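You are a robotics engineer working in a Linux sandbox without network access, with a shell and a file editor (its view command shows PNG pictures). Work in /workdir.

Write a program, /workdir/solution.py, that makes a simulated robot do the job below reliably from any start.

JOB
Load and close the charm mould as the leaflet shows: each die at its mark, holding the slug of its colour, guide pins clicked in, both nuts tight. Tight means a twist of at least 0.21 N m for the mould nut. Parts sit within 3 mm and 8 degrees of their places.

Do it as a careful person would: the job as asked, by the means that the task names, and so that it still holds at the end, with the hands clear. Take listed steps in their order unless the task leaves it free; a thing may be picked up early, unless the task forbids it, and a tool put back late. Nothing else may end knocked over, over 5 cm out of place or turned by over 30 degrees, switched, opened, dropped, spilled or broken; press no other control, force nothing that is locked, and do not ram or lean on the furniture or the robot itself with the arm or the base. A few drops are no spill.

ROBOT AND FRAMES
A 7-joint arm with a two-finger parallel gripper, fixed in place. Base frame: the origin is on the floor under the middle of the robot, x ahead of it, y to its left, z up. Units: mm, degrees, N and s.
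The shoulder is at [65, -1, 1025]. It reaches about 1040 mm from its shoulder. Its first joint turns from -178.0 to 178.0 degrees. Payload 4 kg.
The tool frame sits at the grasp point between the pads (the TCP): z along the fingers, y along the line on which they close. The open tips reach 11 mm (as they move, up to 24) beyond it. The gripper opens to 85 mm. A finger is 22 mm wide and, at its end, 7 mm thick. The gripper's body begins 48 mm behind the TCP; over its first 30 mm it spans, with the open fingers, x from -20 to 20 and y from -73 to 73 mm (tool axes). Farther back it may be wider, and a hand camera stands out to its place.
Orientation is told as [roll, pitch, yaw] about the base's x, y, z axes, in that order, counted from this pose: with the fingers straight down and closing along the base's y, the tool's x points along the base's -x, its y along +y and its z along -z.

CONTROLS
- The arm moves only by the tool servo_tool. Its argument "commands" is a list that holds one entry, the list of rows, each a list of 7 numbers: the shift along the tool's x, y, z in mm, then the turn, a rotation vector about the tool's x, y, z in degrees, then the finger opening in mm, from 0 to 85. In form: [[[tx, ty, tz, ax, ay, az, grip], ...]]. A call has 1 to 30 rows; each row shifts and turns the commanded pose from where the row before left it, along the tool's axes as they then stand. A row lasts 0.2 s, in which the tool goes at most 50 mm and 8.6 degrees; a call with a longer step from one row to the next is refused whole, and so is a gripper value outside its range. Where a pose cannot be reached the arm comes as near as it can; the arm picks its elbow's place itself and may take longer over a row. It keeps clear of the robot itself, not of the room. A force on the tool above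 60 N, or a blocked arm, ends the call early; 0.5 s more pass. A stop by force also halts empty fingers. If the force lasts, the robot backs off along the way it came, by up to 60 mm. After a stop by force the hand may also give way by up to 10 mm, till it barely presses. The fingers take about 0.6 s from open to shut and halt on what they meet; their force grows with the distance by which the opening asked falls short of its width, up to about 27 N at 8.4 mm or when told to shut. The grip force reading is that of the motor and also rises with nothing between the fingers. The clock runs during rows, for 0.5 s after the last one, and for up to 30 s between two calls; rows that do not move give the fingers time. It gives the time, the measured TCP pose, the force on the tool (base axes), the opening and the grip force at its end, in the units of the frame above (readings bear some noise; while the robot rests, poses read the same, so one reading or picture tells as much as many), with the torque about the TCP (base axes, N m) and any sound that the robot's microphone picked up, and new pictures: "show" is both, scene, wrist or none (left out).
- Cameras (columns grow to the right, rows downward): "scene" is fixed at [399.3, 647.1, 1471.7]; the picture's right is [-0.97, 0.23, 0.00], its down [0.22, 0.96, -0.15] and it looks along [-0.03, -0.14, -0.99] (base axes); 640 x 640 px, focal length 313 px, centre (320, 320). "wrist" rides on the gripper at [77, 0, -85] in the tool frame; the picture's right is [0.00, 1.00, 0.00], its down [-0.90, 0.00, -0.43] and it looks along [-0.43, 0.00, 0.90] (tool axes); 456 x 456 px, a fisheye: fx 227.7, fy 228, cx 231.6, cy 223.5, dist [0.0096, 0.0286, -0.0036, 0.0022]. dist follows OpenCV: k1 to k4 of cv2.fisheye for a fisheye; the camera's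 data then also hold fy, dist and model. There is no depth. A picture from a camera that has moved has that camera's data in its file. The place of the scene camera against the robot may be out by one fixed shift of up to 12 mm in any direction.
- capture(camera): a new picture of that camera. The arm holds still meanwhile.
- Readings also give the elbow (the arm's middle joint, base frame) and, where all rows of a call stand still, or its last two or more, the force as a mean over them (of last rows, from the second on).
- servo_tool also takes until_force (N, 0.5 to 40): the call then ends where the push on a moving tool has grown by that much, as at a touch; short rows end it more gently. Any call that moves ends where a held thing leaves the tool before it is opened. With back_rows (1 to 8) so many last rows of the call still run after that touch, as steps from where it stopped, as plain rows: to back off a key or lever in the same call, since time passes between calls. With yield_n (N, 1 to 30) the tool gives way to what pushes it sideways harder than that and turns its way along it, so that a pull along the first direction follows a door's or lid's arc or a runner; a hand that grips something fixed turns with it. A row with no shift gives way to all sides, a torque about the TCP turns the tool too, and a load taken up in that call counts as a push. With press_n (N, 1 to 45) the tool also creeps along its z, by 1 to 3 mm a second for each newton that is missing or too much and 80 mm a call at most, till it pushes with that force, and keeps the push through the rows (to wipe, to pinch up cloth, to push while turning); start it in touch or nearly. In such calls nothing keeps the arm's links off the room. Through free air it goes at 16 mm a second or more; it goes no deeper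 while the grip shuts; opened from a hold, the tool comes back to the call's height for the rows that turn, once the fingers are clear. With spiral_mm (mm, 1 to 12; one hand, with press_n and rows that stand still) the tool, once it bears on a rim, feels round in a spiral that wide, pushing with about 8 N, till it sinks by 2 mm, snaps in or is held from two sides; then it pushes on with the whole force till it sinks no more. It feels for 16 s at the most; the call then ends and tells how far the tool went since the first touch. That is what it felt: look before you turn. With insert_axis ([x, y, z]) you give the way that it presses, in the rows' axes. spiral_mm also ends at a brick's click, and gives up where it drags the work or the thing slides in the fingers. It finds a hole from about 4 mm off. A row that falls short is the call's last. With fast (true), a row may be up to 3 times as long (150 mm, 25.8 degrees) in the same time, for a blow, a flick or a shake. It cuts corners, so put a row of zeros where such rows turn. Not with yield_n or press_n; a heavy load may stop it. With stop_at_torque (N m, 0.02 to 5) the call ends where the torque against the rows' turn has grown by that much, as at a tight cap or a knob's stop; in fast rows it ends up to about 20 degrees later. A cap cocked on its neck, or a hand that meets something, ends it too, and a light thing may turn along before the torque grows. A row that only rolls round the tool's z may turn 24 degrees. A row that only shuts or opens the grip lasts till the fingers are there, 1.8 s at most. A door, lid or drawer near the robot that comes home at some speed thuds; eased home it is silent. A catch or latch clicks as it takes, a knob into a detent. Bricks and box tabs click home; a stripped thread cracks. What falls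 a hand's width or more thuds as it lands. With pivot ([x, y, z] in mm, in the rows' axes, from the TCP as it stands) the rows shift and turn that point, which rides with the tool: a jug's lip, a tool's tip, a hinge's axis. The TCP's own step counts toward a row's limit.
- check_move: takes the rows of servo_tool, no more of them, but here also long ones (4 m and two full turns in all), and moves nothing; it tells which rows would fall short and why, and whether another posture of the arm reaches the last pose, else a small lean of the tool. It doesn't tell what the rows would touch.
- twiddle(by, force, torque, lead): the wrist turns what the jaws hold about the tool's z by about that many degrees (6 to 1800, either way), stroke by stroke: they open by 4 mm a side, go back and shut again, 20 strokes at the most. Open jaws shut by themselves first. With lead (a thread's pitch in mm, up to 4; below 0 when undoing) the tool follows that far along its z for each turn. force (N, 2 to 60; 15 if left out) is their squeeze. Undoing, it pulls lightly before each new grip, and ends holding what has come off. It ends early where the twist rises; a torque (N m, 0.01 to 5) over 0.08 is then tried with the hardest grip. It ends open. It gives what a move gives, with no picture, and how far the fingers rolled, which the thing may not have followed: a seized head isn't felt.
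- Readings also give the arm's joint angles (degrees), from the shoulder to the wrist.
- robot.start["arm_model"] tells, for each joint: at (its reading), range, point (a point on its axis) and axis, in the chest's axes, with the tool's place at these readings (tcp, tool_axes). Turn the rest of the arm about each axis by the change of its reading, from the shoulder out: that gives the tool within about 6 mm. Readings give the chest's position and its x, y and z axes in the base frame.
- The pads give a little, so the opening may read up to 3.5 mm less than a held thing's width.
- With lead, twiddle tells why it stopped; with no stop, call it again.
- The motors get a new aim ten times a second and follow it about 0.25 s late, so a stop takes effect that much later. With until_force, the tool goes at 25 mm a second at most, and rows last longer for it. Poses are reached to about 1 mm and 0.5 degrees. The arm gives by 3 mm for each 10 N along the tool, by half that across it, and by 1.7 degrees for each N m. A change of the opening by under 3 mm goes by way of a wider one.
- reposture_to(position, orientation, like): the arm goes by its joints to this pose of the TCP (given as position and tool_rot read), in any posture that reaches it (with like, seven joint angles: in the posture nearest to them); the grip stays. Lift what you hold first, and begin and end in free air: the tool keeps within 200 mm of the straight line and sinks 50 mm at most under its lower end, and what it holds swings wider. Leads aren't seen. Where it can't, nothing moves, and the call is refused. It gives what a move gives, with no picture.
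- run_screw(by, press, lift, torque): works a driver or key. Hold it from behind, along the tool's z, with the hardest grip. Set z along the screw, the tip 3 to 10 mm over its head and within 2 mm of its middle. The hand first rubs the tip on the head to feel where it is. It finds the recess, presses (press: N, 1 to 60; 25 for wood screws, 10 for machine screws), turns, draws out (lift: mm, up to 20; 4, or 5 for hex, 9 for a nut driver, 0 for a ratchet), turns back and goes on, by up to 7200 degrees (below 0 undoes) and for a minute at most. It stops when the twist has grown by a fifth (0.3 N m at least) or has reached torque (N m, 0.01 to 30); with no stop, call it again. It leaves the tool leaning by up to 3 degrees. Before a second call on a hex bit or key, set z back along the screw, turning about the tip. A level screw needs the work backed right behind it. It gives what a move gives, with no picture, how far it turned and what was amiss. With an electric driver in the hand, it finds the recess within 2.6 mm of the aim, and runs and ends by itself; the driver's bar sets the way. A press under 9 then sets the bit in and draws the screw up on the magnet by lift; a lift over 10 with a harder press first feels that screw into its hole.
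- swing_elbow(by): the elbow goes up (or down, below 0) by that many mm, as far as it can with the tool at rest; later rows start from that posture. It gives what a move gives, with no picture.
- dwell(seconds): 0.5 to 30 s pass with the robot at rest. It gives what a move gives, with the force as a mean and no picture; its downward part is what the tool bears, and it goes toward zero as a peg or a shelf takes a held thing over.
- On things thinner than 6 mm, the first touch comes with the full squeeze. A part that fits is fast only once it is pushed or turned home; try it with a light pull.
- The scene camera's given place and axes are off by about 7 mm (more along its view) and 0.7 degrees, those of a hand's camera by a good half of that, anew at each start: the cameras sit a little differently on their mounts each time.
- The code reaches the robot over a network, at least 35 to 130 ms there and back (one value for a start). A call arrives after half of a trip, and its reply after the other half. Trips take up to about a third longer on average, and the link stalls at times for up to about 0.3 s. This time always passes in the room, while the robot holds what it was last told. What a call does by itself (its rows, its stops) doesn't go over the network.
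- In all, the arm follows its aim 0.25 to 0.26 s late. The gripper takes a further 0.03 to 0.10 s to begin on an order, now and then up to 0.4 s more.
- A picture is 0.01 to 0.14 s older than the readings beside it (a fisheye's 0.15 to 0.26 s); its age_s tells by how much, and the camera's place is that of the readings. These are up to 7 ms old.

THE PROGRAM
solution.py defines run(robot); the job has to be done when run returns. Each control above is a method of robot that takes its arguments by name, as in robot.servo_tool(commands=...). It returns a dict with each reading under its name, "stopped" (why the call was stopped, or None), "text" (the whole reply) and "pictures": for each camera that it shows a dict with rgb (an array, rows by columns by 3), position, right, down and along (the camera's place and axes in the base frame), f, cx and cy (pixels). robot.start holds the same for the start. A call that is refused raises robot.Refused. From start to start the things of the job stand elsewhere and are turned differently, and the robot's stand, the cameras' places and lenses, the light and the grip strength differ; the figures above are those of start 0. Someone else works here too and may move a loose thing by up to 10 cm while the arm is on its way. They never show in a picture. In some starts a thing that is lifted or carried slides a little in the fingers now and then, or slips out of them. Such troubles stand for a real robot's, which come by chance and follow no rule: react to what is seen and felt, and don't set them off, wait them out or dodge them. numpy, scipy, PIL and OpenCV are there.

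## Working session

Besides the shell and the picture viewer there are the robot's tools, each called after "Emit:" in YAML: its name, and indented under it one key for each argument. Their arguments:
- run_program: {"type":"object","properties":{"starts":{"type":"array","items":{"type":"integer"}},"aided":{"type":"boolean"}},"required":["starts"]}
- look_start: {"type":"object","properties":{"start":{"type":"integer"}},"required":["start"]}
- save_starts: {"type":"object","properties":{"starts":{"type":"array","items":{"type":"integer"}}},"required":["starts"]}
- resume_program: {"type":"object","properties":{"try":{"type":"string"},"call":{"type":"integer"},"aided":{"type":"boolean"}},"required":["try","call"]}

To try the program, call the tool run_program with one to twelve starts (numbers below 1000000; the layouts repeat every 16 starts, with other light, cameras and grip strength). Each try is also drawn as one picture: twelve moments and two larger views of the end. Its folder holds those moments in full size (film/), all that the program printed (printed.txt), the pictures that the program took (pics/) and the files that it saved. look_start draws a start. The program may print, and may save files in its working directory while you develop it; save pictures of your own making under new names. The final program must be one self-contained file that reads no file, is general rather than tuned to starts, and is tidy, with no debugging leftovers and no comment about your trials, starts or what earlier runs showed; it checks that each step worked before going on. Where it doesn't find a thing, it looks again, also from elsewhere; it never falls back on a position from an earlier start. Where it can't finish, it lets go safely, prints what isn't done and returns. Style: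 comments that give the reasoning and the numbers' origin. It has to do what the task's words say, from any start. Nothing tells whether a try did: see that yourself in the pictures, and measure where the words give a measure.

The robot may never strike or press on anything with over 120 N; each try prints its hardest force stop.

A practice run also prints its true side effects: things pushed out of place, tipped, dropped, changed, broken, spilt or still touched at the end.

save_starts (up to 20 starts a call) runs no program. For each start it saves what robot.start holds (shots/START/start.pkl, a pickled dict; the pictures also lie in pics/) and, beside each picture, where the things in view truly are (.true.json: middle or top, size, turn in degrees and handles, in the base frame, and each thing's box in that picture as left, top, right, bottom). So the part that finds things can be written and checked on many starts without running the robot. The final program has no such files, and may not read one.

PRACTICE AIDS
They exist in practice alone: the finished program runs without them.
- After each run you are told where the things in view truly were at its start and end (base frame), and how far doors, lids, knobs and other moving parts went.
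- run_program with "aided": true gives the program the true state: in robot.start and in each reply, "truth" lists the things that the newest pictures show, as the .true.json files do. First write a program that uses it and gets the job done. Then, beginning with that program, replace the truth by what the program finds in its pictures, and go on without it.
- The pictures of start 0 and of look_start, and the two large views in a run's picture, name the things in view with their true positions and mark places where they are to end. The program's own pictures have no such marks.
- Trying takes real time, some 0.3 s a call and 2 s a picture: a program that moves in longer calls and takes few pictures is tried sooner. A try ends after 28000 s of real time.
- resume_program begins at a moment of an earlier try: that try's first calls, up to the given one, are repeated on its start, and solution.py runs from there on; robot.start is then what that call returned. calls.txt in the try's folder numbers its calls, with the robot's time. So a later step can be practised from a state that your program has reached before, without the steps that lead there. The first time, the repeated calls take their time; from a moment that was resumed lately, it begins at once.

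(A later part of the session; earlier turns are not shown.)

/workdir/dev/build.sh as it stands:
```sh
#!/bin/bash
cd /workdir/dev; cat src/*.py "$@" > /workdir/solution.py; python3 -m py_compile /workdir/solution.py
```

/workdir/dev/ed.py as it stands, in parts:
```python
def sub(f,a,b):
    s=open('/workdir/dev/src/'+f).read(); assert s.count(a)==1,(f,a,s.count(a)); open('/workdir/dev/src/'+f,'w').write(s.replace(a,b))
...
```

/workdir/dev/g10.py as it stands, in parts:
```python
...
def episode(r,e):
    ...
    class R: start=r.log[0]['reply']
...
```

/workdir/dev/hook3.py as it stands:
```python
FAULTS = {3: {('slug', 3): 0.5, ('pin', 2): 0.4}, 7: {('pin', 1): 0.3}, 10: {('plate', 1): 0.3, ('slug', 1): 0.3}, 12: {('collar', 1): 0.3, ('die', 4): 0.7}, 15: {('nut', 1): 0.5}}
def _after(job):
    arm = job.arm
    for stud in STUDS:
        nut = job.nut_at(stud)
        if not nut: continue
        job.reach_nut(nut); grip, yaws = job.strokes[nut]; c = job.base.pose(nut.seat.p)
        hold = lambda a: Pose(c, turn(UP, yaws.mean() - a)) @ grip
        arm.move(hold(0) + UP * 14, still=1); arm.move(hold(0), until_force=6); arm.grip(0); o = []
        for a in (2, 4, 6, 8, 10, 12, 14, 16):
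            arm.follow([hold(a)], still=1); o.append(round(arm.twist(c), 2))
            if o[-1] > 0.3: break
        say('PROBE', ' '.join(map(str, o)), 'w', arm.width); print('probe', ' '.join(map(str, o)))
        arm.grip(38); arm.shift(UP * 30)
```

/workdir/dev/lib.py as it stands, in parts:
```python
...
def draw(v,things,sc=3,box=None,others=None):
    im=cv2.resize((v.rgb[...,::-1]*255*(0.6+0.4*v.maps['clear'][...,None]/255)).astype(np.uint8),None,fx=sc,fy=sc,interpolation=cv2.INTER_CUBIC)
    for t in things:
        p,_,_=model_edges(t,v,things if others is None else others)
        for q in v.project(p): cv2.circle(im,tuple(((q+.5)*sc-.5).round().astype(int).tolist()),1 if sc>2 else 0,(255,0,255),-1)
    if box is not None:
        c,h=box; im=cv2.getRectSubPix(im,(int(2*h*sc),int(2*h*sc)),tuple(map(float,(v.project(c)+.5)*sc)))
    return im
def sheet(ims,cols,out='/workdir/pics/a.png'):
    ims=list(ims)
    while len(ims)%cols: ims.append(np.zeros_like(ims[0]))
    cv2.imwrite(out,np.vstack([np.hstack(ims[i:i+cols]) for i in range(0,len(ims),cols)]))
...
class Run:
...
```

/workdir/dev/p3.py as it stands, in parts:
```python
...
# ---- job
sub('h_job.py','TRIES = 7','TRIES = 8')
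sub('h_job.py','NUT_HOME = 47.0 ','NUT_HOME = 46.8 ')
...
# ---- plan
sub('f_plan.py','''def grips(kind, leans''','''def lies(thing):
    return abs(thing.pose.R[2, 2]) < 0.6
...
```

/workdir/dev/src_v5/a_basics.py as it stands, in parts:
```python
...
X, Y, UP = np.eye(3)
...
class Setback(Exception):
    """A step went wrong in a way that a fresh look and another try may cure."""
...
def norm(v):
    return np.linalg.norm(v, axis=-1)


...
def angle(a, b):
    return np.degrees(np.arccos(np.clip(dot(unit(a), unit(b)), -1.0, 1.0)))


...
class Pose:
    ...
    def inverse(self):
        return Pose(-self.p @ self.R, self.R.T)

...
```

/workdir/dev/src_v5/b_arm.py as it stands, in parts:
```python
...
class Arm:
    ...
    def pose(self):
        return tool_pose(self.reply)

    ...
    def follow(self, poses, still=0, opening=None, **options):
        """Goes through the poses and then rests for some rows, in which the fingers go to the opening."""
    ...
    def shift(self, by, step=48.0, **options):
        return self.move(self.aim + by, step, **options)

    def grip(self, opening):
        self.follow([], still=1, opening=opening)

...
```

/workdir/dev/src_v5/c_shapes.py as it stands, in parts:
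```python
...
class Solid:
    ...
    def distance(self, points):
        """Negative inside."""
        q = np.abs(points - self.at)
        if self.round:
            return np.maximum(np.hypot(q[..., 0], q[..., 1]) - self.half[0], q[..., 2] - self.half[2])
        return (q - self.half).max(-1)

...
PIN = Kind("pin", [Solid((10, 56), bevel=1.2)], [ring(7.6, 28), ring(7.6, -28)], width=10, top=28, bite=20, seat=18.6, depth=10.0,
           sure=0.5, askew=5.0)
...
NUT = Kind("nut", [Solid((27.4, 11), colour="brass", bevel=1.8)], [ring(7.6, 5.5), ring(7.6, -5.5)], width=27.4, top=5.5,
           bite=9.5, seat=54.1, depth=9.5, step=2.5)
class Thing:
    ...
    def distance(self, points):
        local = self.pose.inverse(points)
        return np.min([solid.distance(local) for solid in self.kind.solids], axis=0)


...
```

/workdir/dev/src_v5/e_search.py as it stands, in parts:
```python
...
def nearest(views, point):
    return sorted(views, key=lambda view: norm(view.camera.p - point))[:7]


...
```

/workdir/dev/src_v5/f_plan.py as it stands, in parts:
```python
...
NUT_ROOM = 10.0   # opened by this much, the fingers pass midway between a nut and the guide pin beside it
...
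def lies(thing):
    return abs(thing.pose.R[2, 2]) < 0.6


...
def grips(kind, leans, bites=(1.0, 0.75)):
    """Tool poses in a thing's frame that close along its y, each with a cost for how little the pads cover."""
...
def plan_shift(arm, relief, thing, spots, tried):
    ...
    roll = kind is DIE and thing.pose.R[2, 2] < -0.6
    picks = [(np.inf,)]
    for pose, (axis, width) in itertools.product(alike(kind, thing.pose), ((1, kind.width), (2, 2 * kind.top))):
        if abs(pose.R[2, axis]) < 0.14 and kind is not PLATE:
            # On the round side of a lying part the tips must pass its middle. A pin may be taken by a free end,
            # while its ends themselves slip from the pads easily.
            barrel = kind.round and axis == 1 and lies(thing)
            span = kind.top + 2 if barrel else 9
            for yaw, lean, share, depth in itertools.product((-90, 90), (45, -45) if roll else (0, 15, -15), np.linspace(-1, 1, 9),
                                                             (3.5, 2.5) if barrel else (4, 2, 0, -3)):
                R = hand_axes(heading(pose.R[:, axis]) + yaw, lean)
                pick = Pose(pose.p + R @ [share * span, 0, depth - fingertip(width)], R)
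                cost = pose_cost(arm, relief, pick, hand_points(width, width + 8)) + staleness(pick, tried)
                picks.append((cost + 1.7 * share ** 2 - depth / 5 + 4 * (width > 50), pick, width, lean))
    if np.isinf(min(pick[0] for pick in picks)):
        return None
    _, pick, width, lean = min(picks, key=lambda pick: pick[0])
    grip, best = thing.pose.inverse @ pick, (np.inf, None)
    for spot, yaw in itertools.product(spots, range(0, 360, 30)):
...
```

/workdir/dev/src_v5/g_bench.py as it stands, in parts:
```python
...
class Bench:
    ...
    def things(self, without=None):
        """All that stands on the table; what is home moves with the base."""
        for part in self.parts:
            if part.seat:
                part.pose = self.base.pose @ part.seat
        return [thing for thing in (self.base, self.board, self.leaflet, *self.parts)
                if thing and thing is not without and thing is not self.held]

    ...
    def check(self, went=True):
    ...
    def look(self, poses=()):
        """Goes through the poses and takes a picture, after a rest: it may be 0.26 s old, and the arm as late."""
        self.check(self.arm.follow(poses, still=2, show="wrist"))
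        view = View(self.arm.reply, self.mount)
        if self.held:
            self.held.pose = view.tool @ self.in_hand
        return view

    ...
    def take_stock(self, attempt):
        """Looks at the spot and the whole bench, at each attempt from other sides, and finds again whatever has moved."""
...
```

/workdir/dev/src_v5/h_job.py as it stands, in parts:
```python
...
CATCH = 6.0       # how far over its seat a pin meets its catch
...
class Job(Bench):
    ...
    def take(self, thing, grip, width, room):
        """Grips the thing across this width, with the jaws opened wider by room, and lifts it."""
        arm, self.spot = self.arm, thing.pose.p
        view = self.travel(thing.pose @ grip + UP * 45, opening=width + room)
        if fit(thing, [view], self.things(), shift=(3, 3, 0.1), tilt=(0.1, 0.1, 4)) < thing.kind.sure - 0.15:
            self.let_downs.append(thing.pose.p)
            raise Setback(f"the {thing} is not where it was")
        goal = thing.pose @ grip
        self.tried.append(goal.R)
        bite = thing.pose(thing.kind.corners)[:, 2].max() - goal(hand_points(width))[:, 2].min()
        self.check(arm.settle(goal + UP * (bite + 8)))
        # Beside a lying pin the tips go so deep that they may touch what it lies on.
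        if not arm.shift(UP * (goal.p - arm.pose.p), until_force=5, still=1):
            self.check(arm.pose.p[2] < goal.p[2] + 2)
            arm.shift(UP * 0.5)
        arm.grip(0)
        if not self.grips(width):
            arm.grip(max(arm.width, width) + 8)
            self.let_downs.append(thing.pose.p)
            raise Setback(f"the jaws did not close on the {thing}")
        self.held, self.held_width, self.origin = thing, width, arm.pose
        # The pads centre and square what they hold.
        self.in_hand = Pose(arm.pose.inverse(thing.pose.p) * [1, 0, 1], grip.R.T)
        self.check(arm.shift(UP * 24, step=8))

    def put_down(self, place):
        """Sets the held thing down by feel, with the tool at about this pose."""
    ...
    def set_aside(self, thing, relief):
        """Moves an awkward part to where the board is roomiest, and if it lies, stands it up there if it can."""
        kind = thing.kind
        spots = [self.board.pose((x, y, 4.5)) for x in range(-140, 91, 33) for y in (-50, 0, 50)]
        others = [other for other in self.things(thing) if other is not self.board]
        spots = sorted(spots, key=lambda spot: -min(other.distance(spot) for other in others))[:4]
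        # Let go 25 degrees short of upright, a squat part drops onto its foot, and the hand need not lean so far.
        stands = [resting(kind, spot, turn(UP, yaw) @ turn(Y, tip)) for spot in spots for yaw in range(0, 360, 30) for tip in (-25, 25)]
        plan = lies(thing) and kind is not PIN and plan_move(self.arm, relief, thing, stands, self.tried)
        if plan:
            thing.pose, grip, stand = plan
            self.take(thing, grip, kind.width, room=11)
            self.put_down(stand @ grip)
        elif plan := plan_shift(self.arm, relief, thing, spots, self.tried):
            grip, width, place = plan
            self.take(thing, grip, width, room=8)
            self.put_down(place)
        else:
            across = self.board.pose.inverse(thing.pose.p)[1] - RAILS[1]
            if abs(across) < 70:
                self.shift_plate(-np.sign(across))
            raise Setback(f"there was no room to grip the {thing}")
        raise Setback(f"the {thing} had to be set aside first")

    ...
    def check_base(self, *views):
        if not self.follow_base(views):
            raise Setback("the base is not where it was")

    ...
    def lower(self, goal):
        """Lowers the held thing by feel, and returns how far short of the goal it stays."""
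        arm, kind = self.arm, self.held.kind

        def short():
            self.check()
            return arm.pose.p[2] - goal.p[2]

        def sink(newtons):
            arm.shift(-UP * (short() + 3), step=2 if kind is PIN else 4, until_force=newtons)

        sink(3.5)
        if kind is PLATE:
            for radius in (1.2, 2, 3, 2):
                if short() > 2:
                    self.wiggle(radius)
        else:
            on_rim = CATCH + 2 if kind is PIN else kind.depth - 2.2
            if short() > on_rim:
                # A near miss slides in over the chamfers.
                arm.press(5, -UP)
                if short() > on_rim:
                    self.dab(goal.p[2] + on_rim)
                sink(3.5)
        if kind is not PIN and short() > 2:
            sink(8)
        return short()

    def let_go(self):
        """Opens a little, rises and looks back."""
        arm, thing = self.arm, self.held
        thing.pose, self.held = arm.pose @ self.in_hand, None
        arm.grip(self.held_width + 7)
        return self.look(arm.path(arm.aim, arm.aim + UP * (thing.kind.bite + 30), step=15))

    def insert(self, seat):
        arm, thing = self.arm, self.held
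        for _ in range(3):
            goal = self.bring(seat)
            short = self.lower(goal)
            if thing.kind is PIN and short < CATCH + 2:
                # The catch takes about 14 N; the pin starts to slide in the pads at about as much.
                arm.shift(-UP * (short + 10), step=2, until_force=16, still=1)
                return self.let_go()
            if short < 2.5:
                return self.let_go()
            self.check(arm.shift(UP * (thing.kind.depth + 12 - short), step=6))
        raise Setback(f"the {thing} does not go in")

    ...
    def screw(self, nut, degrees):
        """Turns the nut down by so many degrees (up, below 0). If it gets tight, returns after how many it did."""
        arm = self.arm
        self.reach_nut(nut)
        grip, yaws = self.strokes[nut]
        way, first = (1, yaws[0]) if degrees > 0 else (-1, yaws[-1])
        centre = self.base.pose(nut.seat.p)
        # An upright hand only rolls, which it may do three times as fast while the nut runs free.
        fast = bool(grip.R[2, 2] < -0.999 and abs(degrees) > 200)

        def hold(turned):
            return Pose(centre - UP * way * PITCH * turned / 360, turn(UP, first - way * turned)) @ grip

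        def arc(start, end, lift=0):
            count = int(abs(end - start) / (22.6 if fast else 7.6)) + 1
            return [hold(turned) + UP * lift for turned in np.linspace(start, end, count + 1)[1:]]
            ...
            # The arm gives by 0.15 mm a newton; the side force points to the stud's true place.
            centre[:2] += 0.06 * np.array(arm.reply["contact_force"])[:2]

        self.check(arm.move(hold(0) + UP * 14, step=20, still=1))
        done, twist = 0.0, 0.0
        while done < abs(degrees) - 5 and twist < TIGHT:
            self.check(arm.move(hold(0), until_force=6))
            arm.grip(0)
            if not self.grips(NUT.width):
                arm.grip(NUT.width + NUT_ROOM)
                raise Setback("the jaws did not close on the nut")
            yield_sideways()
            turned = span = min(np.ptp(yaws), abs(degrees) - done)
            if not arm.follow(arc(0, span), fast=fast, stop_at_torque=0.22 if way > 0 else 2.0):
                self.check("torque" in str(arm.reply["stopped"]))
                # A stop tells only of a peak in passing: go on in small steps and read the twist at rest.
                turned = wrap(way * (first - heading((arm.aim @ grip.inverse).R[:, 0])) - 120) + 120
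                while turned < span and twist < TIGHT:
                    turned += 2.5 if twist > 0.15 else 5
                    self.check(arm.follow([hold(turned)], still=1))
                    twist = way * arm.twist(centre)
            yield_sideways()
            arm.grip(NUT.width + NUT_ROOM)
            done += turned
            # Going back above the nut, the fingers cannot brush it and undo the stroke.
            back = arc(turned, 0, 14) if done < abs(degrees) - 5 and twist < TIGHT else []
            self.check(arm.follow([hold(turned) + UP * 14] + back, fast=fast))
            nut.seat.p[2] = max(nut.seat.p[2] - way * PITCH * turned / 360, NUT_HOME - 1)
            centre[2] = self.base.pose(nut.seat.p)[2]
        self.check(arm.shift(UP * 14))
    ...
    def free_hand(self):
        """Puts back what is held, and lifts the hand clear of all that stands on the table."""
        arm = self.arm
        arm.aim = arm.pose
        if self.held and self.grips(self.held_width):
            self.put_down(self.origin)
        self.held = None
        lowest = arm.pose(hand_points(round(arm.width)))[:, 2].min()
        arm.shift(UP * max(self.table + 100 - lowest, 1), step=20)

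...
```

```bash
cd /workdir/dev; python3 dg.py 017_start118 326 340 | cut -c1-170;  python3 dg.py 017_start118 356 372 | cut -c1-170; python3 dg.py 017_start118 388 398 | cut -c1-170; python3 dg.py 017_start118 414 417 | cut -c1-170
```

```text
 [326] 598.2 1 [178.0,583.0,904.6] [0.3,0.1,-93.3] F [0.1,0.4,-0.3] w 26.7 
 [327] 602.2 17 [634.8,355.0,865.0] [0.0,-0.2,-55.2] F [0.34,-0.2,-0.21] w 17.6 PIC
 hover collar 0.88 moved [ 0.58 -0.27 -0. ] err[ 0.3 -0. 0.8] tilt 90/90
 [328] 603.5 3 [635.3,354.1,832.9] [0.2,-0.3,-55.7] F [0.1,0.2,1.2] w 17.6 
 [329] 604.5 2 [634.8,353.5,832.1] [0.2,-0.2,-55.7] F [0.2,1.3,-0.3] w 17.6 
 [330] 606.0 2 {uf5} [634.3,353.6,814.0] [0.1,-0.2,-55.7] F [-1.6,0.1,-0.3] w 17.6 
 [331] 607.0 1 [634.3,353.6,814.0] [0.2,-0.2,-55.7] F [0.23,0.26,0.02] w 10.0 
 [332] 608.1 3 [634.1,352.8,837.9] [0.2,-0.2,-55.7] F [0.1,0.6,-0.5] w 10.0 
 [333] 609.0 1 [634.0,353.0,853.6] [0.1,-0.2,-55.7] F [0.3,-0.1,-0.2] w 10.0 
 [334] 614.0 22 [422.4,406.9,855.9] [-0.1,0.1,150.0] F [-0.35,-0.05,-0.2] w 10.0 PIC
 [335] 615.1 2 [422.5,406.4,841.5] [-0.1,0.1,150.0] F [-0.2,-0.4,0.1] w 10.0 
 [336] 617.0 6 {uf3.5} [423.3,406.9,822.9] [0.0,0.1,150.0] F [0.0,-0.3,0.7] w 10.0 {STOP6 f} 
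 [337] 617.9 1 [423.3,406.9,822.8] [0.0,0.1,150.0] F [0.01,-0.05,0.05] w 17.5 
 [338] 619.5 5 [421.6,406.6,860.0] [-0.1,0.1,150.0] F [-0.16,0.29,0.49] w 17.5 PIC
< put_down cpu 0.27 
< fetch SETBACK the collar had to be set aside first
 [339] 620.8 3 [422.9,405.7,905.3] [-0.1,0.1,150.0] F [0.3,0.2,-1.1] w 17.5 
< free_hand cpu 0.0 
 [356] 666.3 10 [177.7,539.8,920.1] [-0.3,-0.2,-120.2] F [-0.46,0.28,-0.15] w 4.7 PIC
< stock cpu 8.97 15
 base 0.74 err[-0.2 0.4 0.5] tilt 0/0 yaw-0.3
 board 0.70 -
 leaflet 0.71 -
 nut 0.84 err[0.5 0.5 0.9] tilt 0/0
 nut 0.82 err[0.3 0.3 0.9] tilt 0/0
 collar 0.89 err[ 0.1 -0.1 0.9] tilt 90/90
 [358] 676.7 10 [417.7,394.9,865.0] [-4.6,12.8,-121.4] F [0.4,0.14,-0.25] w 30.7 PIC
 hover collar 0.84 moved [-0.09 0.24 0. ] err[-0. 0.2 0.9] tilt 90/90
 [359] 678.0 3 [418.7,394.4,843.0] [-4.6,12.8,-121.4] F [-0.6,-0.3,0.4] w 30.7 
 [360] 679.0 2 [418.6,394.9,843.4] [-4.6,12.8,-121.4] F [-0.8,-0.3,-0.2] w 30.7 
 [361] 680.8 2 {uf5} [418.3,396.0,819.4] [-4.7,12.8,-121.4] F [0.3,-0.3,-0.5] w 30.7 
 [362] 681.8 1 [418.3,396.0,819.4] [-4.6,12.8,-121.4] F [-0.18,-0.21,-0.11] w 18.8 
 [363] 682.9 3 [418.0,395.9,842.4] [-4.6,12.8,-121.4] F [0.3,0.6,-0.3] w 18.8 
 [364] 683.9 1 [418.3,395.7,849.7] [-4.6,12.8,-121.4] F [-0.3,-0.4,-0.3] w 18.8 
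 [365] 687.9 17 [352.1,399.7,855.1] [0.3,-52.0,-30.6] F [-0.15,-0.1,-0.11] w 18.8 PIC
 [366] 689.1 3 [352.9,399.9,834.0] [0.4,-51.9,-30.6] F [0.3,0.4,-0.4] w 18.8 
 [367] 690.1 2 [351.8,400.6,834.3] [0.4,-51.9,-30.6] F [0.7,0.4,-0.2] w 18.8 
 [368] 691.9 6 {uf3.5} [351.4,399.8,817.3] [0.4,-52.0,-30.6] F [-0.4,-0.1,0.3] w 18.8 {STOP6 f} 
 [369] 692.9 1 [351.5,399.7,817.2] [0.4,-52.0,-30.6] F [0.29,-0.15,0.18] w 26.5 
 [370] 694.5 5 [350.7,398.5,855.9] [0.4,-51.9,-30.6] F [0.07,0.07,0.24] w 26.5 PIC
< put_down cpu 0.32 
< fetch SETBACK the collar had to be set aside first
 [371] 695.8 3 [351.7,399.4,914.0] [0.4,-51.8,-30.6] F [0.2,0.4,0.3] w 26.5 
< free_hand cpu 0.01 
 [388] 748.0 10 [177.2,539.9,920.3] [-0.1,0.0,-119.7] F [-0.56,0.07,0.06] w 5.2 PIC
< stock cpu 8.16 15
 base 0.76 err[-0.4 0.2 0.5] tilt 0/0 yaw-0.3
 board 0.72 -
 leaflet 0.71 -
 nut 0.86 err[0.5 0.7 0.9] tilt 0/0
 nut 0.75 err[0.4 0.5 0.9] tilt 0/0
 collar 0.75 err[-0.6 0.4 0.4] tilt 17/0
 [390] 756.0 10 [368.4,392.6,866.1] [-7.4,-3.0,-178.4] F [0.35,-0.02,0.0] w 31.1 PIC
 hover collar 0.68 moved [0.21 0.57 0.01] err[-0.4 1. 0.4] tilt 17/0
 [391] 757.3 3 [368.2,391.9,835.0] [-7.4,-3.0,-178.4] F [1.1,-0.1,-0.2] w 31.1 
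 [392] 758.9 2 {uf5} [367.7,390.8,815.4] [-7.4,-3.0,-178.4] F [-1.0,0.4,0.0] w 31.1 
 [393] 759.9 1 [367.8,390.7,815.6] [-7.4,-3.0,-178.4] F [0.5,0.02,0.39] w 20.3 
 [394] 761.0 3 [368.2,391.9,838.5] [-7.4,-3.0,-178.4] F [-0.2,0.4,0.6] w 20.3 
< fetch cpu 2.05 lean 8
 [395] 761.9 1 [367.8,391.5,847.1] [-7.4,-2.9,-178.4] F [0.4,-0.4,-0.2] w 20.3 
 [396] 764.2 10 [385.8,634.5,905.2] [-1.5,11.0,-128.4] F [-1.1,0.9,0.5] w 0.1 {STOP9 the held thing left th} PIC
 [397] 765.0 1 [386.5,633.4,905.4] [-1.5,10.9,-128.7] F [-0.6,0.0,-0.3] w 0.1 
< free_hand cpu 0.01 
 [414] 813.7 10 [175.7,539.1,919.3] [-0.1,0.2,-119.6] F [-0.43,0.17,0.31] w 6.2 PIC
< stock cpu 11.7 15
 base 0.76 err[-0.3 0.3 0.6] tilt 0/0 yaw-0.3
 board 0.68 -
 leaflet 0.71 -
 nut 0.89 err[0.6 0.6 0.9] tilt 0/0
 nut 0.83 err[0.3 0.4 0.9] tilt 0/0
 collar 0.98 err[-0.2 -0. 0.4] tilt 0/0
 [416] 826.6 14 [372.8,496.7,866.2] [-0.3,12.0,147.2] F [0.14,0.17,-0.21] w 30.6 PIC
 hover collar 0.85 moved [-0.12 0.08 0.01] err[-0.4 0.1 0.4] tilt 0/0
 [417] 827.9 3 [374.0,496.3,833.0] [-0.3,12.0,146.7] F [-0.3,0.0,0.2] w 30.6 
```

```bash
cd /workdir/dev; python3 dg.py 017_start119 159 167 | cut -c1-170 | grep -v "collar\|nut 0\|board\|leaflet";  python3 dg.py 017_start119 184 200 | cut -c1-170| grep -v "collar\|nut 0\|board\|leaflet"; python3 dg.py 017_start122 99 108 | cut -c1-170| grep -v "collar\|nut 0\|board\|leaflet"; python3 dg.py 017_start122 122 137 | cut -c1-170| grep -v "collar\|nut 0\|board\|leaflet"
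```

```text
 [159] 338.2 15 [231.3,657.2,921.0] [-0.2,-0.1,-119.9] F [-0.52,0.09,-0.07] w 6.0 PIC
< stock cpu 27.53 15
 base 0.80 err[ 0.2 -0.3 0.8] tilt 0/0 yaw0.2
 plate 0.78 err[-0.4 0.1 -0.6] tilt 0/0 yaw0.1
 pin 0.75 err[0.5 0.3 0.1] tilt 1/0
 pin 0.73 err[-0. 0. 0.2] tilt 90/89
 [161] 367.1 12 [516.1,514.2,867.9] [14.8,-12.3,-88.7] F [0.4,0.24,-0.1] w 20.7 PIC
 hover pin 0.48 moved [ 1.17 0.45 -0.01] err[1.1 0.5 0.2] tilt 90/89
 [162] 368.5 4 [518.7,515.7,825.5] [14.7,-12.4,-89.2] F [-0.5,0.5,-0.6] w 20.7 
 [163] 369.9 2 {uf5} [518.5,515.3,810.2] [14.7,-12.4,-89.2] F [0.1,0.2,-0.2] w 20.7 
 [164] 371.0 1 [518.5,515.4,810.4] [14.7,-12.3,-89.2] F [-0.08,0.18,0.12] w 8.2 
 [165] 372.3 3 [518.3,515.0,826.4] [14.7,-12.4,-89.2] F [-1.2,-0.9,0.4] w 0.2 {STOP3 the held thing left th} 
< fetch SETBACK the pin slipped out
 [166] 373.9 5 [518.8,513.8,907.0] [14.7,-12.3,-89.2] F [0.4,0.5,0.8] w 0.2 
< free_hand cpu 0.01 
 [184] 425.6 15 [231.3,658.9,921.1] [-0.3,0.0,-119.8] F [0.02,0.19,-0.11] w 5.9 PIC
< stock cpu 23.67 15
 base 0.84 err[ 0. -0.2 0.7] tilt 0/0 yaw0.1
 plate 0.74 err[-0.2 0.1 -0.7] tilt 0/0 yaw0.1
 pin 0.81 err[0.7 0.2 0. ] tilt 1/0
 pin 0.73 err[-0.4 -0.6 0.2] tilt 90/89
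 [186] 460.5 22 [528.9,494.0,865.0] [0.0,-14.9,84.0] F [0.18,0.33,0.22] w 17.8 PIC
 hover pin 0.65 moved [-0.07 0.58 -0. ] err[-0.5 0. 0.2] tilt 90/89
 [187] 461.9 4 [529.3,493.2,824.3] [0.0,-14.9,84.0] F [1.0,-0.4,-0.4] w 17.8 
 [188] 463.4 2 {uf5} [529.2,493.1,807.1] [0.0,-14.9,84.0] F [-0.1,0.1,1.2] w 17.8 
 [189] 464.5 1 [529.4,493.2,807.4] [0.1,-15.0,84.0] F [0.11,-0.17,1.34] w 9.4 
 [190] 465.7 3 [528.1,494.5,830.8] [0.2,-15.0,83.9] F [0.9,0.3,-0.2] w 9.4 
 [191] 466.7 1 [528.6,494.5,848.0] [0.2,-15.1,83.9] F [1.0,0.0,-0.3] w 9.4 
 [192] 469.4 repos [528.8,494.3,848.1] [0.1,-15.2,84.0] F [-0.1,0.3,0.6] w 9.4 
 [193] 474.4 22 [325.7,427.4,848.6] [-0.2,-15.1,-120.2] F [-0.05,-0.28,-0.32] w 9.4 PIC
 [194] 475.4 2 [326.3,426.6,832.8] [-0.2,-15.0,-120.2] F [-0.9,0.4,-1.0] w 9.4 
 [195] 476.3 2 [326.8,427.6,833.7] [-0.2,-15.0,-120.2] F [0.4,-0.9,-0.1] w 9.4 
 [196] 478.1 6 {uf3.5} [326.0,427.6,815.7] [-0.2,-15.0,-120.2] F [-0.4,-0.3,0.2] w 9.4 {STOP6 f} 
 [197] 479.1 1 [325.1,428.0,816.0] [-0.2,-15.0,-120.2] F [-0.05,-0.03,-0.02] w 16.4 
 [198] 480.8 6 [325.9,429.0,866.1] [-0.2,-15.0,-120.2] F [-0.45,-0.24,0.2] w 16.4 PIC
< put_down cpu 0.3 
< fetch SETBACK the pin had to be set aside first
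 [199] 482.1 3 [327.0,429.8,907.0] [-0.2,-14.9,-120.2] F [-0.7,0.4,0.4] w 17.2 
< free_hand cpu 0.01 
 [99] 251.4 13 [93.5,460.4,921.3] [0.1,0.1,-100.1] F [-0.4,-0.15,0.05] w 6.0 PIC
< stock cpu 22.69 15
 base 0.68 err[-0.3 0. -0.2] tilt 0/0 yaw-0.5
 plate 0.60 err[ 0.2 -0.1 -1.4] tilt 0/0 yaw0.0
 yellow slug 0.79 err[-0.4 -0.7 -0. ] tilt 0/0
 blue slug 0.79 err[-0.3 -0.1 -0.1] tilt 0/0
 green slug 0.81 err[ 0.1 -0.1 -0.1] tilt 0/0
 pin 0.69 err[-0.8 0.2 -0.2] tilt 1/0
 pin 0.67 err[ 0.3 -0.3 -0.2] tilt 1/0
 red slug 0.78 err[-0.4 0.1 -1.3] tilt 90/90
 [101] 276.3 18 [303.5,412.7,871.6] [15.9,12.3,136.0] F [0.31,-0.1,0.14] w 32.3 PIC
 hover red slug 0.7 moved [-0.46 0.33 -0. ] err[-0.8 0.4 -1.3] tilt 90/90
 [102] 277.7 3 [304.7,415.3,839.3] [16.1,12.3,135.3] F [1.0,-0.1,-0.1] w 32.3 
 [103] 278.9 2 [303.6,413.9,838.2] [16.1,12.3,135.3] F [-0.5,-0.2,-0.3] w 32.3 
 [104] 280.8 2 {uf5} [303.9,414.5,810.9] [16.2,12.3,135.3] F [0.1,0.7,-0.5] w 32.3 
 [105] 282.0 1 [303.9,414.6,811.1] [16.1,12.3,135.3] F [0.12,-0.13,-0.08] w 0.1 
 [106] 283.6 1 [303.9,414.6,811.1] [16.1,12.3,135.3] F [0.2,-0.14,0.06] w 28.9 
< fetch SETBACK the jaws did not close on the red slug
 [107] 285.3 5 [306.0,414.1,907.6] [16.0,12.3,135.3] F [0.0,-0.7,-0.3] w 28.9 
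< free_hand cpu 0.01 
 [122] 330.1 13 [94.7,460.2,918.3] [0.3,-0.1,-100.0] F [-0.13,0.17,-0.05] w 5.9 PIC
< stock cpu 21.31 15
 base 0.71 err[-0.3 0.1 -0.1] tilt 0/0 yaw-0.4
 plate 0.66 err[-0. -0.5 -1. ] tilt 0/0 yaw0.0
 yellow slug 0.75 err[-1. -0.6 -0. ] tilt 0/0
 blue slug 0.75 err[-0.4 -0.4 -0. ] tilt 0/0
 green slug 0.83 err[-0.1 -0.1 -0. ] tilt 0/0
 pin 0.74 err[-0.9 -0.1 0.3] tilt 1/0
 pin 0.71 err[-1.5 -0.2 -0.5] tilt 1/0
 red slug 0.85 err[-0.1 -0.5 -1.3] tilt 90/90
 [124] 354.1 17 [337.0,474.5,865.2] [-4.8,12.9,13.6] F [-0.26,0.22,-0.15] w 31.8 PIC
 hover red slug 0.84 moved [ 1.18 0.36 -0. ] err[ 1.1 -0.2 -1.3] tilt 90/90
 [125] 355.5 3 [338.0,474.9,833.4] [-4.7,12.8,14.1] F [-1.0,0.5,0.2] w 31.8 
 [126] 357.3 2 {uf5} [337.0,474.1,809.8] [-4.7,12.8,14.1] F [-1.1,0.1,0.2] w 31.8 
 [127] 358.4 1 [337.1,474.2,810.0] [-4.7,12.7,14.1] F [0.13,0.4,0.28] w 20.8 
 [128] 359.7 3 [338.3,474.6,834.1] [-4.7,12.8,14.1] F [-0.5,0.0,-0.5] w 20.8 
 [129] 360.7 1 [339.0,474.1,850.1] [-4.7,12.7,14.1] F [0.0,-0.4,0.1] w 20.8 
 [130] 363.4 repos [339.1,474.2,849.9] [-4.6,12.7,14.0] F [-0.9,-0.6,0.8] w 20.8 
 [131] 366.4 12 [352.2,329.2,855.5] [0.1,-52.1,-30.1] F [0.21,-0.44,-0.2] w 20.8 PIC
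 [132] 367.6 2 [352.0,328.7,839.4] [0.0,-52.0,-30.1] F [0.3,0.5,-0.2] w 20.8 
 [133] 369.5 6 {uf3.5} [352.9,329.1,821.5] [0.1,-52.0,-30.1] F [-0.1,-0.1,1.1] w 20.8 {STOP6 f} 
 [134] 370.6 1 [352.9,329.0,821.5] [0.1,-52.0,-30.1] F [0.21,0.01,0.44] w 26.9 
 [135] 372.2 5 [353.6,329.0,859.2] [0.1,-52.0,-30.1] F [-0.1,0.03,0.27] w 26.9 PIC
< put_down cpu 0.34 
< fetch SETBACK the red slug had to be set aside first
 [136] 373.6 3 [352.2,329.5,914.1] [0.2,-51.9,-30.1] F [-0.8,-0.1,-0.2] w 26.9 
< free_hand cpu 0.01 
```

```bash
cd /workdir/dev; cat > p4.py <<'E'
from ed import *
sub('h_job.py','''        else:
            on_rim = CATCH + 2 if kind is PIN else kind.depth - 2.2
''','''        else:
            on_rim = 0.8 * kind.depth
''')
sub('h_job.py','''            if thing.kind is PIN and short < CATCH + 2:
                # The catch takes about 14 N; the pin starts to slide in the pads at about as much.
                arm.shift(-UP * (short + 10), step=2, until_force=16, still=1)
                return self.let_go()
            if short < 2.5:
                return self.let_go()
''','''            # Once past the rim it is safe to let go: a thing that seems short may just have slid in the jaws.
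            if short < min(0.8 * thing.kind.depth, 8):
                if thing.kind is PIN:
                    # The catch takes about 14 N; the pin starts to slide in the pads at about as much.
                    arm.shift(-UP * (short + 10), step=2, until_force=16, still=1)
                return self.let_go()
''')
sub('h_job.py','''                    self.check(arm.follow([hold(turned)], still=1))
                    twist = way * arm.twist(centre)
''','''                    self.check_base(self.look([hold(turned)]))
                    twist = way * arm.twist(centre)
                    if angle(self.base.pose.R[:, 0], lengthwise) > 2:
                        raise Setback("the loose base turns along with the nut")
''')
sub('h_job.py','''        centre = self.base.pose(nut.seat.p)
        # An upright''','''        centre, lengthwise = self.base.pose(nut.seat.p), self.base.pose.R[:, 0]
        # An upright''')
sub('h_job.py','''            if not self.grips(NUT.width):
                arm.grip(NUT.width + NUT_ROOM)
                raise''','''            if not self.grips(NUT.width):
                raise''')
sub('h_job.py','''        if self.held and self.grips(self.held_width):
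            self.put_down(self.origin)
        self.held = None
''','''        if self.held and arm.width > 4:
            self.held_width = arm.width
            self.put_down(self.origin)
        self.held = None
        if arm.width > arm.opening + 4:
            arm.grip(arm.width + 9)
''')
sub('h_job.py','''        if not self.grips(width):
            arm.grip(max(arm.width, width) + 8)
            self.let_downs''','''        if not self.grips(width):
            self.let_downs''')
sub('h_job.py','''            self.put_down(stand @ grip)
''','''            self.put_down(stand @ grip)
            self.parts.remove(thing)
''')
E
python3 p4.py; cat > w25.py <<'E'
from g10 import *
r=Run('016_start103'); j,V,T,more=episode(r,219); j.take_stock(0)
pin=[t for t in j.parts if t.kind is PIN and lies(t)][0]
print(j.base.pose.inverse(pin.pose.p),pin.pose.R[:,2]@j.base.pose.R, norm((pin.pose.p-j.arm.shoulder)[:2]), j.leaflet.distance(pin.pose.p))
sheet([draw(v,[pin],sc=3,box=(pin.pose.p,60),others=j.things()) for v in nearest(V,pin.pose.p)[:3]],3)
E
python3 w25.py
```

```text
[-126.27  -10.66    6.83] [-0.95 -0.32 -0.  ] 809.7747961407267 198.31152040527263
```

View /workdir/pics/a.png

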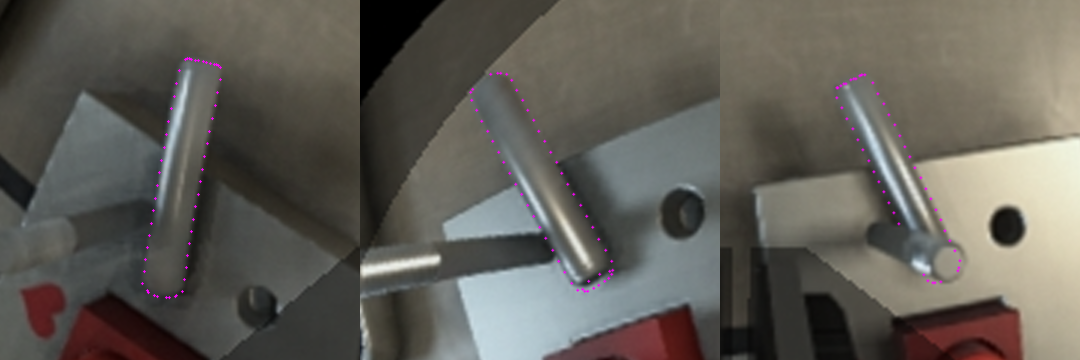

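```bash
cd /workdir/dev; python3 - <<'E'
from ed import *
sub('f_plan.py','''            for yaw, lean, share, depth in itertools.product((-90, 90), (45, -45) if roll else (0, 15, -15), np.linspace(-1, 1, 9),
                                                             (3.5, 2.5) if barrel else (4, 2, 0, -3)):
''','''            leans, depths = (45, -45) if roll else (0, 15, -15, 32, -32), (3.5, 2.5) if barrel else (4, 2, 0, -3)
            for yaw, lean, share, depth in itertools.product((-90, 90), leans, np.linspace(-1, 1, 9), depths):
''')
E
python3 w23.py 016_start103:219 016_start99:300
```

```text
n=15 bas73 pla75 nut77 nut76 col84 col80 pin83 pin65/t90
016_start103 [-369.  174.   28.] tilt 90 [] there was no room to grip the pin 9s
016_start103 [-369.  174.   28.] tilt 90 [] there was no room to grip the pin 9s
plate 1 [-45.  60.  18.] ['take plate lean 0 w 18 grip [ 0.   0.  31.1]', 'put lean 0 at [-45.  82.  50.]']
plate -1 [-45.  60.  18.] ['take plate lean 0 w 18 grip [ 0.   0.  31.1]', 'put lean 0 at [-45.  35.  50.]']
n=15 bas76 pla75 nut73 nut86 col89 col85 pin78/t90
016_start99 [-12.  19.  10.] tilt 90 ['take plate lean 0 w 18 grip [ 0.   0.  31.1]', 'put lean 0 at [-45.  82.  50.]'] there was no room to grip the pin 12s
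016_start99 [-12.  19.  10.] tilt 90 ['take plate lean 0 w 18 grip [ 0.   0.  31.1]', 'put lean 0 at [-45.  82.  50.]'] there was no room to grip the pin 14s
plate 1 [-46.  60.  19.] ['take plate lean 0 w 18 grip [ 0.   0.  31.1]', 'put lean 0 at [-45.  82.  50.]']
plate -1 [-46.  60.  19.] ['take plate lean 0 w 18 grip [ 0.   0.  31.1]', 'put lean 0 at [-45.  34.  50.]']
```

```bash
cd /workdir/dev; python3 - <<'E'
s=open('hook3.py').read()
i=s.index('FAULTS ='); j=s.index('\n',i)
s=s[:i]+"FAULTS = {9: {('die', 2): 0.9}, 0: {('slug', 2): 0.9, ('pin', 2): 0.6}, 1: {('collar', 1): 0.9}, 2: {('nut', 2): 0.85}, 5: {('pin', 1): 0.85}, 8: {('die', 3): 0.4, ('collar', 2): 0.6}}"+s[j:]
open('hook3.py','w').write(s)
E
timeout 300 python3 g5.py 9 | tail -3 | cut -c1-300; rm -rf src_v6; cp -r src src_v6; ./build.sh hook.py hook1.py hook2.py hook3.py
```

```text
9 779 die l22 1s | die l12 1s | die l12 1s | die l0 0s | slu l22 2s | slu l12 2s | slu l12 2s | slu l0 2s | pin l22 2s | pin l0 2s | pla l12 0s | col l22 3s | col l0 3s | nut l22 3s | scr1872 | STROKE l30 90.0 | nut l0 2s | scr1872 | STROKE l0 135.0 | scr135 | scr135 | STROKE l30 90.0 | STROKE l0 13
```

Emit:
run_program:
  starts: [121,112,113,114,117,120]
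  aided: true

```text
start 121: the program ran to its end; ended at 1188 s after 676 calls; force stops 0; side effects: none; picture: runs/018_start121/film.png
truly, at the start (base frame, mm): mould base middle [284.0, 680.0, 822.0], turned -157.0 degrees; heart die middle [380.0, 366.0, 798.0], turned -9.0 degrees; plastic slug middle [399.0, 494.0, 796.0], turned 89.0 degrees; star die middle [290.0, 482.0, 800.0], turned 66.0 degrees; plastic slug middle [459.0, 413.0, 796.0], turned -45.0 degrees; flower die middle [400.0, 306.0, 791.0], turned 44.0 degrees; plastic slug middle [349.0, 523.0, 796.0], turned -45.0 degrees; butterfly die middle [359.0, 434.0, 800.0], turned -45.0 degrees; plastic slug middle [419.0, 425.0, 796.0], turned -151.0 degrees; pressure plate middle [484.0, 499.0, 814.0], turned -45.0 degrees; steel collar middle [444.0, 273.0, 785.0], turned -134.0 degrees; steel collar middle [464.0, 231.0, 785.0], turned 37.0 degrees; guide pin middle [626.0, 371.0, 817.0], turned -45.0 degrees; mould nut middle [496.0, 303.0, 794.0], turned -45.0 degrees; guide pin middle [587.0, 333.0, 817.0], turned -45.0 degrees; mould nut middle [537.0, 262.0, 794.0], turned -45.0 degrees
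truly, at the end (base frame, mm): mould base middle [287.0, 678.0, 822.0], turned -159.0 degrees; pressure plate middle [286.0, 677.0, 844.0], turned -159.0 degrees; steel collar middle [385.0, 733.0, 843.0], turned -150.0 degrees; guide pin middle [395.0, 697.0, 825.0], turned -39.0 degrees; mould nut middle [386.0, 733.0, 854.0], turned -104.0 degrees; guide pin middle [179.0, 658.0, 824.0], turned -54.0 degrees; mould nut middle [188.0, 622.0, 852.0], turned -75.0 degrees; bottle top middle [249.0, 885.0, 791.0], turned -22.0 degrees; bottle top middle [275.0, 910.0, 791.0], turned 24.0 degrees; steel cap dish middle [261.0, 924.0, 789.0], turned -45.0 degrees; rose charm middle [495.0, 729.0, 785.0], turned -45.0 degrees; bottle top middle [300.0, 936.0, 791.0], turned 70.0 degrees; heart charm middle [523.0, 680.0, 785.0], turned -45.0 degrees; mould parts board middle [473.0, 424.0, 791.0], turned -45.0 degrees; flower charm middle [469.0, 852.0, 817.0], turned -47.0 degrees; freeform charm middle [478.0, 841.0, 809.0], turned -45.0 degrees
Setback: the yellow die slipped out.
probe 0.25 0.2 0.03 0.1 0.01 0.09 -0.09 -0.12
probe 0.39

start 112: the program ran to its end; ended at 1260 s after 671 calls; force stops 0; side effects: none; picture: runs/018_start112/film.png
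truly, at the start (base frame, mm): mould base middle [327.0, 625.0, 822.0], turned -135.0 degrees; heart die middle [475.0, 318.0, 800.0], turned -45.0 degrees; plastic slug middle [457.0, 416.0, 796.0], turned -45.0 degrees; star die middle [286.0, 426.0, 791.0], turned 119.0 degrees; plastic slug middle [530.0, 342.0, 796.0], turned -45.0 degrees; flower die middle [463.0, 250.0, 791.0], turned -157.0 degrees; plastic slug middle [420.0, 453.0, 796.0], turned -45.0 degrees; butterfly die middle [430.0, 364.0, 800.0], turned -45.0 degrees; plastic slug middle [493.0, 379.0, 796.0], turned -45.0 degrees; pressure plate middle [555.0, 428.0, 814.0], turned -45.0 degrees; steel collar middle [431.0, 300.0, 785.0], turned 178.0 degrees; steel collar middle [527.0, 184.0, 785.0], turned 125.0 degrees; guide pin middle [696.0, 301.0, 817.0], turned -45.0 degrees; mould nut middle [567.0, 232.0, 794.0], turned -45.0 degrees; guide pin middle [658.0, 262.0, 817.0], turned -45.0 degrees; mould nut middle [614.0, 202.0, 794.0], turned -104.0 degrees
truly, at the end (base frame, mm): mould base middle [333.0, 621.0, 822.0], turned -139.0 degrees; pressure plate middle [333.0, 620.0, 844.0], turned -139.0 degrees; guide pin middle [239.0, 565.0, 824.0], turned 174.0 degrees; mould nut middle [260.0, 535.0, 852.0], turned -95.0 degrees; steel cap dish middle [332.0, 853.0, 789.0], turned -45.0 degrees; leaflet middle [80.0, 830.0, 913.0], turned -49.0 degrees; rose charm middle [566.0, 658.0, 785.0], turned -45.0 degrees; mould parts board middle [545.0, 354.0, 791.0], turned -45.0 degrees; heart charm middle [594.0, 610.0, 785.0], turned -45.0 degrees; white tub middle [579.0, 804.0, 800.0], turned -45.0 degrees
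Setback: the jaws did not close on the yellow die.
Setback: the yellow slug slipped out.
Setback: the pin slipped out.
probe 0.52
probe 0.28 0.37

start 113: the program ran to its end; ended at 1367 s after 759 calls; force stops 0; side effects: none; picture: runs/018_start113/film.png
truly, at the start (base frame, mm): mould base middle [285.0, 592.0, 822.0], turned 39.0 degrees; heart die middle [320.0, 252.0, 791.0], turned -171.0 degrees; plastic slug middle [351.0, 381.0, 796.0], turned -45.0 degrees; star die middle [249.0, 350.0, 797.0], turned 42.0 degrees; plastic slug middle [438.0, 296.0, 796.0], turned 70.0 degrees; flower die middle [414.0, 238.0, 800.0], turned -45.0 degrees; plastic slug middle [305.0, 441.0, 796.0], turned 72.0 degrees; butterfly die middle [317.0, 332.0, 800.0], turned 56.0 degrees; plastic slug middle [387.0, 344.0, 796.0], turned -45.0 degrees; pressure plate middle [449.0, 393.0, 814.0], turned -45.0 degrees; steel collar middle [114.0, 500.0, 785.0], turned -122.0 degrees; steel collar middle [543.0, 259.0, 794.0], turned 130.0 degrees; guide pin middle [590.0, 265.0, 817.0], turned -45.0 degrees; mould nut middle [462.0, 209.0, 794.0], turned 43.0 degrees; guide pin middle [551.0, 226.0, 817.0], turned -45.0 degrees; mould nut middle [449.0, 144.0, 785.0], turned -113.0 degrees
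truly, at the end (base frame, mm): mould base middle [285.0, 594.0, 822.0], turned 39.0 degrees; pressure plate middle [284.0, 593.0, 844.0], turned -141.0 degrees; mould nut middle [361.0, 678.0, 853.0], turned 81.0 degrees; flower charm middle [434.0, 745.0, 817.0], turned -47.0 degrees; flower charm middle [450.0, 730.0, 816.0], turned -44.0 degrees; freeform charm middle [443.0, 735.0, 809.0], turned -45.0 degrees; flower charm middle [426.0, 766.0, 816.0], turned -59.0 degrees; freeform charm middle [432.0, 758.0, 809.0], turned -45.0 degrees; freeform charm middle [448.0, 763.0, 816.0], turned -36.0 degrees; flower charm middle [471.0, 727.0, 809.0], turned -44.0 degrees; butterfly charm middle [448.0, 752.0, 801.0], turned -45.0 degrees; pebble charm middle [463.0, 744.0, 808.0], turned -45.0 degrees; heart charm middle [433.0, 788.0, 816.0], turned -45.0 degrees; rose charm middle [460.0, 623.0, 785.0], turned -45.0 degrees; freeform charm middle [435.0, 787.0, 809.0], turned -45.0 degrees; flower charm middle [474.0, 739.0, 801.0], turned -45.0 degrees
Setback: the collar slipped out.
Setback: the jaws did not close on the nut.
probe 0.42
probe -0.14 -0.1 0.08 0.31

start 114: the program ran to its end; ended at 1515 s after 798 calls; force stops 0; side effects: none; picture: runs/018_start114/film.png
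truly, at the start (base frame, mm): mould base middle [205.0, 693.0, 822.0], turned -136.0 degrees; heart die middle [440.0, 354.0, 800.0], turned -45.0 degrees; plastic slug middle [415.0, 466.0, 796.0], turned 139.0 degrees; star die middle [337.0, 452.0, 800.0], turned -57.0 degrees; plastic slug middle [496.0, 366.0, 796.0], turned -94.0 degrees; flower die middle [455.0, 252.0, 791.0], turned 35.0 degrees; plastic slug middle [385.0, 488.0, 796.0], turned -45.0 degrees; butterfly die middle [383.0, 421.0, 800.0], turned 141.0 degrees; plastic slug middle [458.0, 414.0, 796.0], turned -45.0 degrees; pressure plate middle [520.0, 463.0, 814.0], turned -45.0 degrees; steel collar middle [360.0, 333.0, 785.0], turned -162.0 degrees; steel collar middle [523.0, 206.0, 785.0], turned -16.0 degrees; guide pin middle [661.0, 336.0, 817.0], turned -45.0 degrees; mould nut middle [523.0, 289.0, 794.0], turned 0.0 degrees; guide pin middle [622.0, 297.0, 817.0], turned -45.0 degrees; mould nut middle [597.0, 243.0, 794.0], turned 155.0 degrees
truly, at the end (base frame, mm): mould base middle [204.0, 693.0, 822.0], turned -136.0 degrees; pressure plate middle [205.0, 692.0, 844.0], turned -136.0 degrees; steel collar middle [274.0, 783.0, 842.0], turned 173.0 degrees; guide pin middle [296.0, 754.0, 824.0], turned -45.0 degrees; mould nut middle [273.0, 783.0, 852.0], turned -18.0 degrees; guide pin middle [113.0, 632.0, 824.0], turned -47.0 degrees; mould nut middle [136.0, 603.0, 852.0], turned 102.0 degrees; bottle top middle [285.0, 849.0, 791.0], turned -22.0 degrees; bottle top middle [258.0, 876.0, 791.0], turned -45.0 degrees; leaflet middle [-29.0, 888.0, 913.0], turned -41.0 degrees; bottle top middle [310.0, 875.0, 791.0], turned 24.0 degrees; steel cap dish middle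 [297.0, 888.0, 789.0], turned -45.0 degrees; bottle top middle [284.0, 902.0, 791.0], turned 1.0 degrees; bottle top middle [336.0, 900.0, 791.0], turned 70.0 degrees; bottle top middle [309.0, 927.0, 791.0], turned 47.0 degrees; rose charm middle [531.0, 693.0, 785.0], turned -45.0 degrees
Setback: the yellow die slipped out.
Setback: the blue die slipped out.
Setback: the plate slipped out.
Setback: the nut slipped out.
Setback: the nut slipped out.
probe 0.36
probe 0.38

start 117: the program ran to its end; ended at 1343 s after 677 calls; force stops 0; side effects: none; picture: runs/018_start117/film.png
truly, at the start (base frame, mm): mould base middle [127.0, 692.0, 822.0], turned -141.0 degrees; heart die middle [334.0, 389.0, 800.0], turned -45.0 degrees; plastic slug middle [315.0, 487.0, 796.0], turned -45.0 degrees; star die middle [205.0, 462.0, 797.0], turned 61.0 degrees; plastic slug middle [399.0, 386.0, 796.0], turned 138.0 degrees; flower die middle [379.0, 344.0, 800.0], turned -45.0 degrees; plastic slug middle [290.0, 526.0, 796.0], turned 146.0 degrees; butterfly die middle [267.0, 431.0, 800.0], turned 36.0 degrees; plastic slug middle [373.0, 448.0, 796.0], turned 96.0 degrees; pressure plate middle [413.0, 499.0, 814.0], turned -45.0 degrees; steel collar middle [283.0, 356.0, 785.0], turned 106.0 degrees; steel collar middle [325.0, 306.0, 785.0], turned 40.0 degrees; guide pin middle [555.0, 371.0, 817.0], turned -45.0 degrees; mould nut middle [426.0, 303.0, 794.0], turned -45.0 degrees; guide pin middle [516.0, 333.0, 817.0], turned -45.0 degrees; mould nut middle [467.0, 262.0, 794.0], turned -45.0 degrees
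truly, at the end (base frame, mm): mould base middle [128.0, 691.0, 822.0], turned -142.0 degrees; pressure plate middle [128.0, 691.0, 844.0], turned -141.0 degrees; mould nut middle [205.0, 774.0, 852.0], turned -90.0 degrees; guide pin middle [31.0, 640.0, 824.0], turned -50.0 degrees; mould nut middle [51.0, 609.0, 852.0], turned -81.0 degrees; bottle top middle [179.0, 885.0, 791.0], turned -22.0 degrees; bottle top middle [152.0, 912.0, 791.0], turned -45.0 degrees; leaflet middle [-116.0, 905.0, 913.0], turned -41.0 degrees; bottle top middle [204.0, 910.0, 791.0], turned 24.0 degrees; steel cap dish middle [191.0, 924.0, 789.0], turned -45.0 degrees; bottle top middle [177.0, 937.0, 791.0], turned 1.0 degrees; bottle top middle [229.0, 936.0, 791.0], turned 70.0 degrees; bottle top middle [203.0, 962.0, 791.0], turned 47.0 degrees; rose charm middle [424.0, 729.0, 785.0], turned -45.0 degrees; mould parts board middle [403.0, 424.0, 791.0], turned -45.0 degrees; heart charm middle [453.0, 680.0, 785.0], turned -45.0 degrees
Setback: the jaws did not close on the red slug.
Setback: the pin slipped out.
Setback: the jaws did not close on the pin.
probe -0.02 -0.02 -0.05 -0.07 -0.16 0.15 0.36
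probe 0.28 0.25 0.22 0.22 0.15 0.16 0.12 0.18

start 120: the program ran to its end; ended at 1167 s after 594 calls; force stops 0; side effects: none; picture: runs/018_start120/film.png
truly, at the start (base frame, mm): mould base middle [237.0, 516.0, 822.0], turned 44.0 degrees; heart die middle [447.0, 190.0, 800.0], turned 144.0 degrees; plastic slug middle [410.0, 318.0, 796.0], turned 116.0 degrees; star die middle [368.0, 298.0, 800.0], turned 33.0 degrees; plastic slug middle [492.0, 226.0, 796.0], turned 101.0 degrees; flower die middle [467.0, 127.0, 797.0], turned 68.0 degrees; plastic slug middle [385.0, 346.0, 796.0], turned -45.0 degrees; butterfly die middle [380.0, 182.0, 791.0], turned -46.0 degrees; plastic slug middle [458.0, 273.0, 796.0], turned -45.0 degrees; pressure plate middle [520.0, 322.0, 814.0], turned -45.0 degrees; steel collar middle [283.0, 308.0, 785.0], turned -103.0 degrees; steel collar middle [499.0, 93.0, 785.0], turned 126.0 degrees; guide pin middle [661.0, 194.0, 817.0], turned -45.0 degrees; mould nut middle [532.0, 126.0, 794.0], turned -45.0 degrees; guide pin middle [622.0, 156.0, 817.0], turned -45.0 degrees; mould nut middle [542.0, 60.0, 791.0], turned -24.0 degrees
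truly, at the end (base frame, mm): mould base middle [236.0, 516.0, 822.0], turned 44.0 degrees; pressure plate middle [237.0, 517.0, 844.0], turned -136.0 degrees; guide pin middle [328.0, 577.0, 824.0], turned -46.0 degrees; mould nut middle [305.0, 606.0, 852.0], turned -121.0 degrees; bottle top middle [285.0, 708.0, 791.0], turned -22.0 degrees; bottle top middle [310.0, 733.0, 791.0], turned 24.0 degrees; bottle top middle [258.0, 735.0, 791.0], turned -45.0 degrees; steel cap dish middle [297.0, 747.0, 789.0], turned -45.0 degrees; bottle top middle [284.0, 760.0, 791.0], turned 1.0 degrees; bottle top middle [336.0, 759.0, 791.0], turned 70.0 degrees; bottle top middle [309.0, 786.0, 791.0], turned 47.0 degrees; flower charm middle [497.0, 695.0, 816.0], turned -59.0 degrees; flower charm middle [505.0, 675.0, 817.0], turned -47.0 degrees; freeform charm middle [503.0, 687.0, 809.0], turned -45.0 degrees; freeform charm middle [514.0, 664.0, 809.0], turned -45.0 degrees; flower charm middle [521.0, 659.0, 816.0], turned -44.0 degrees
Setback: the blue die slipped out.
Setback: the pin slipped out.
Setback: the collar slipped out.
probe 0.38
probe 0.17 0.14 0.09 0.08 0.05 0.08 0.07 -0.02
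```

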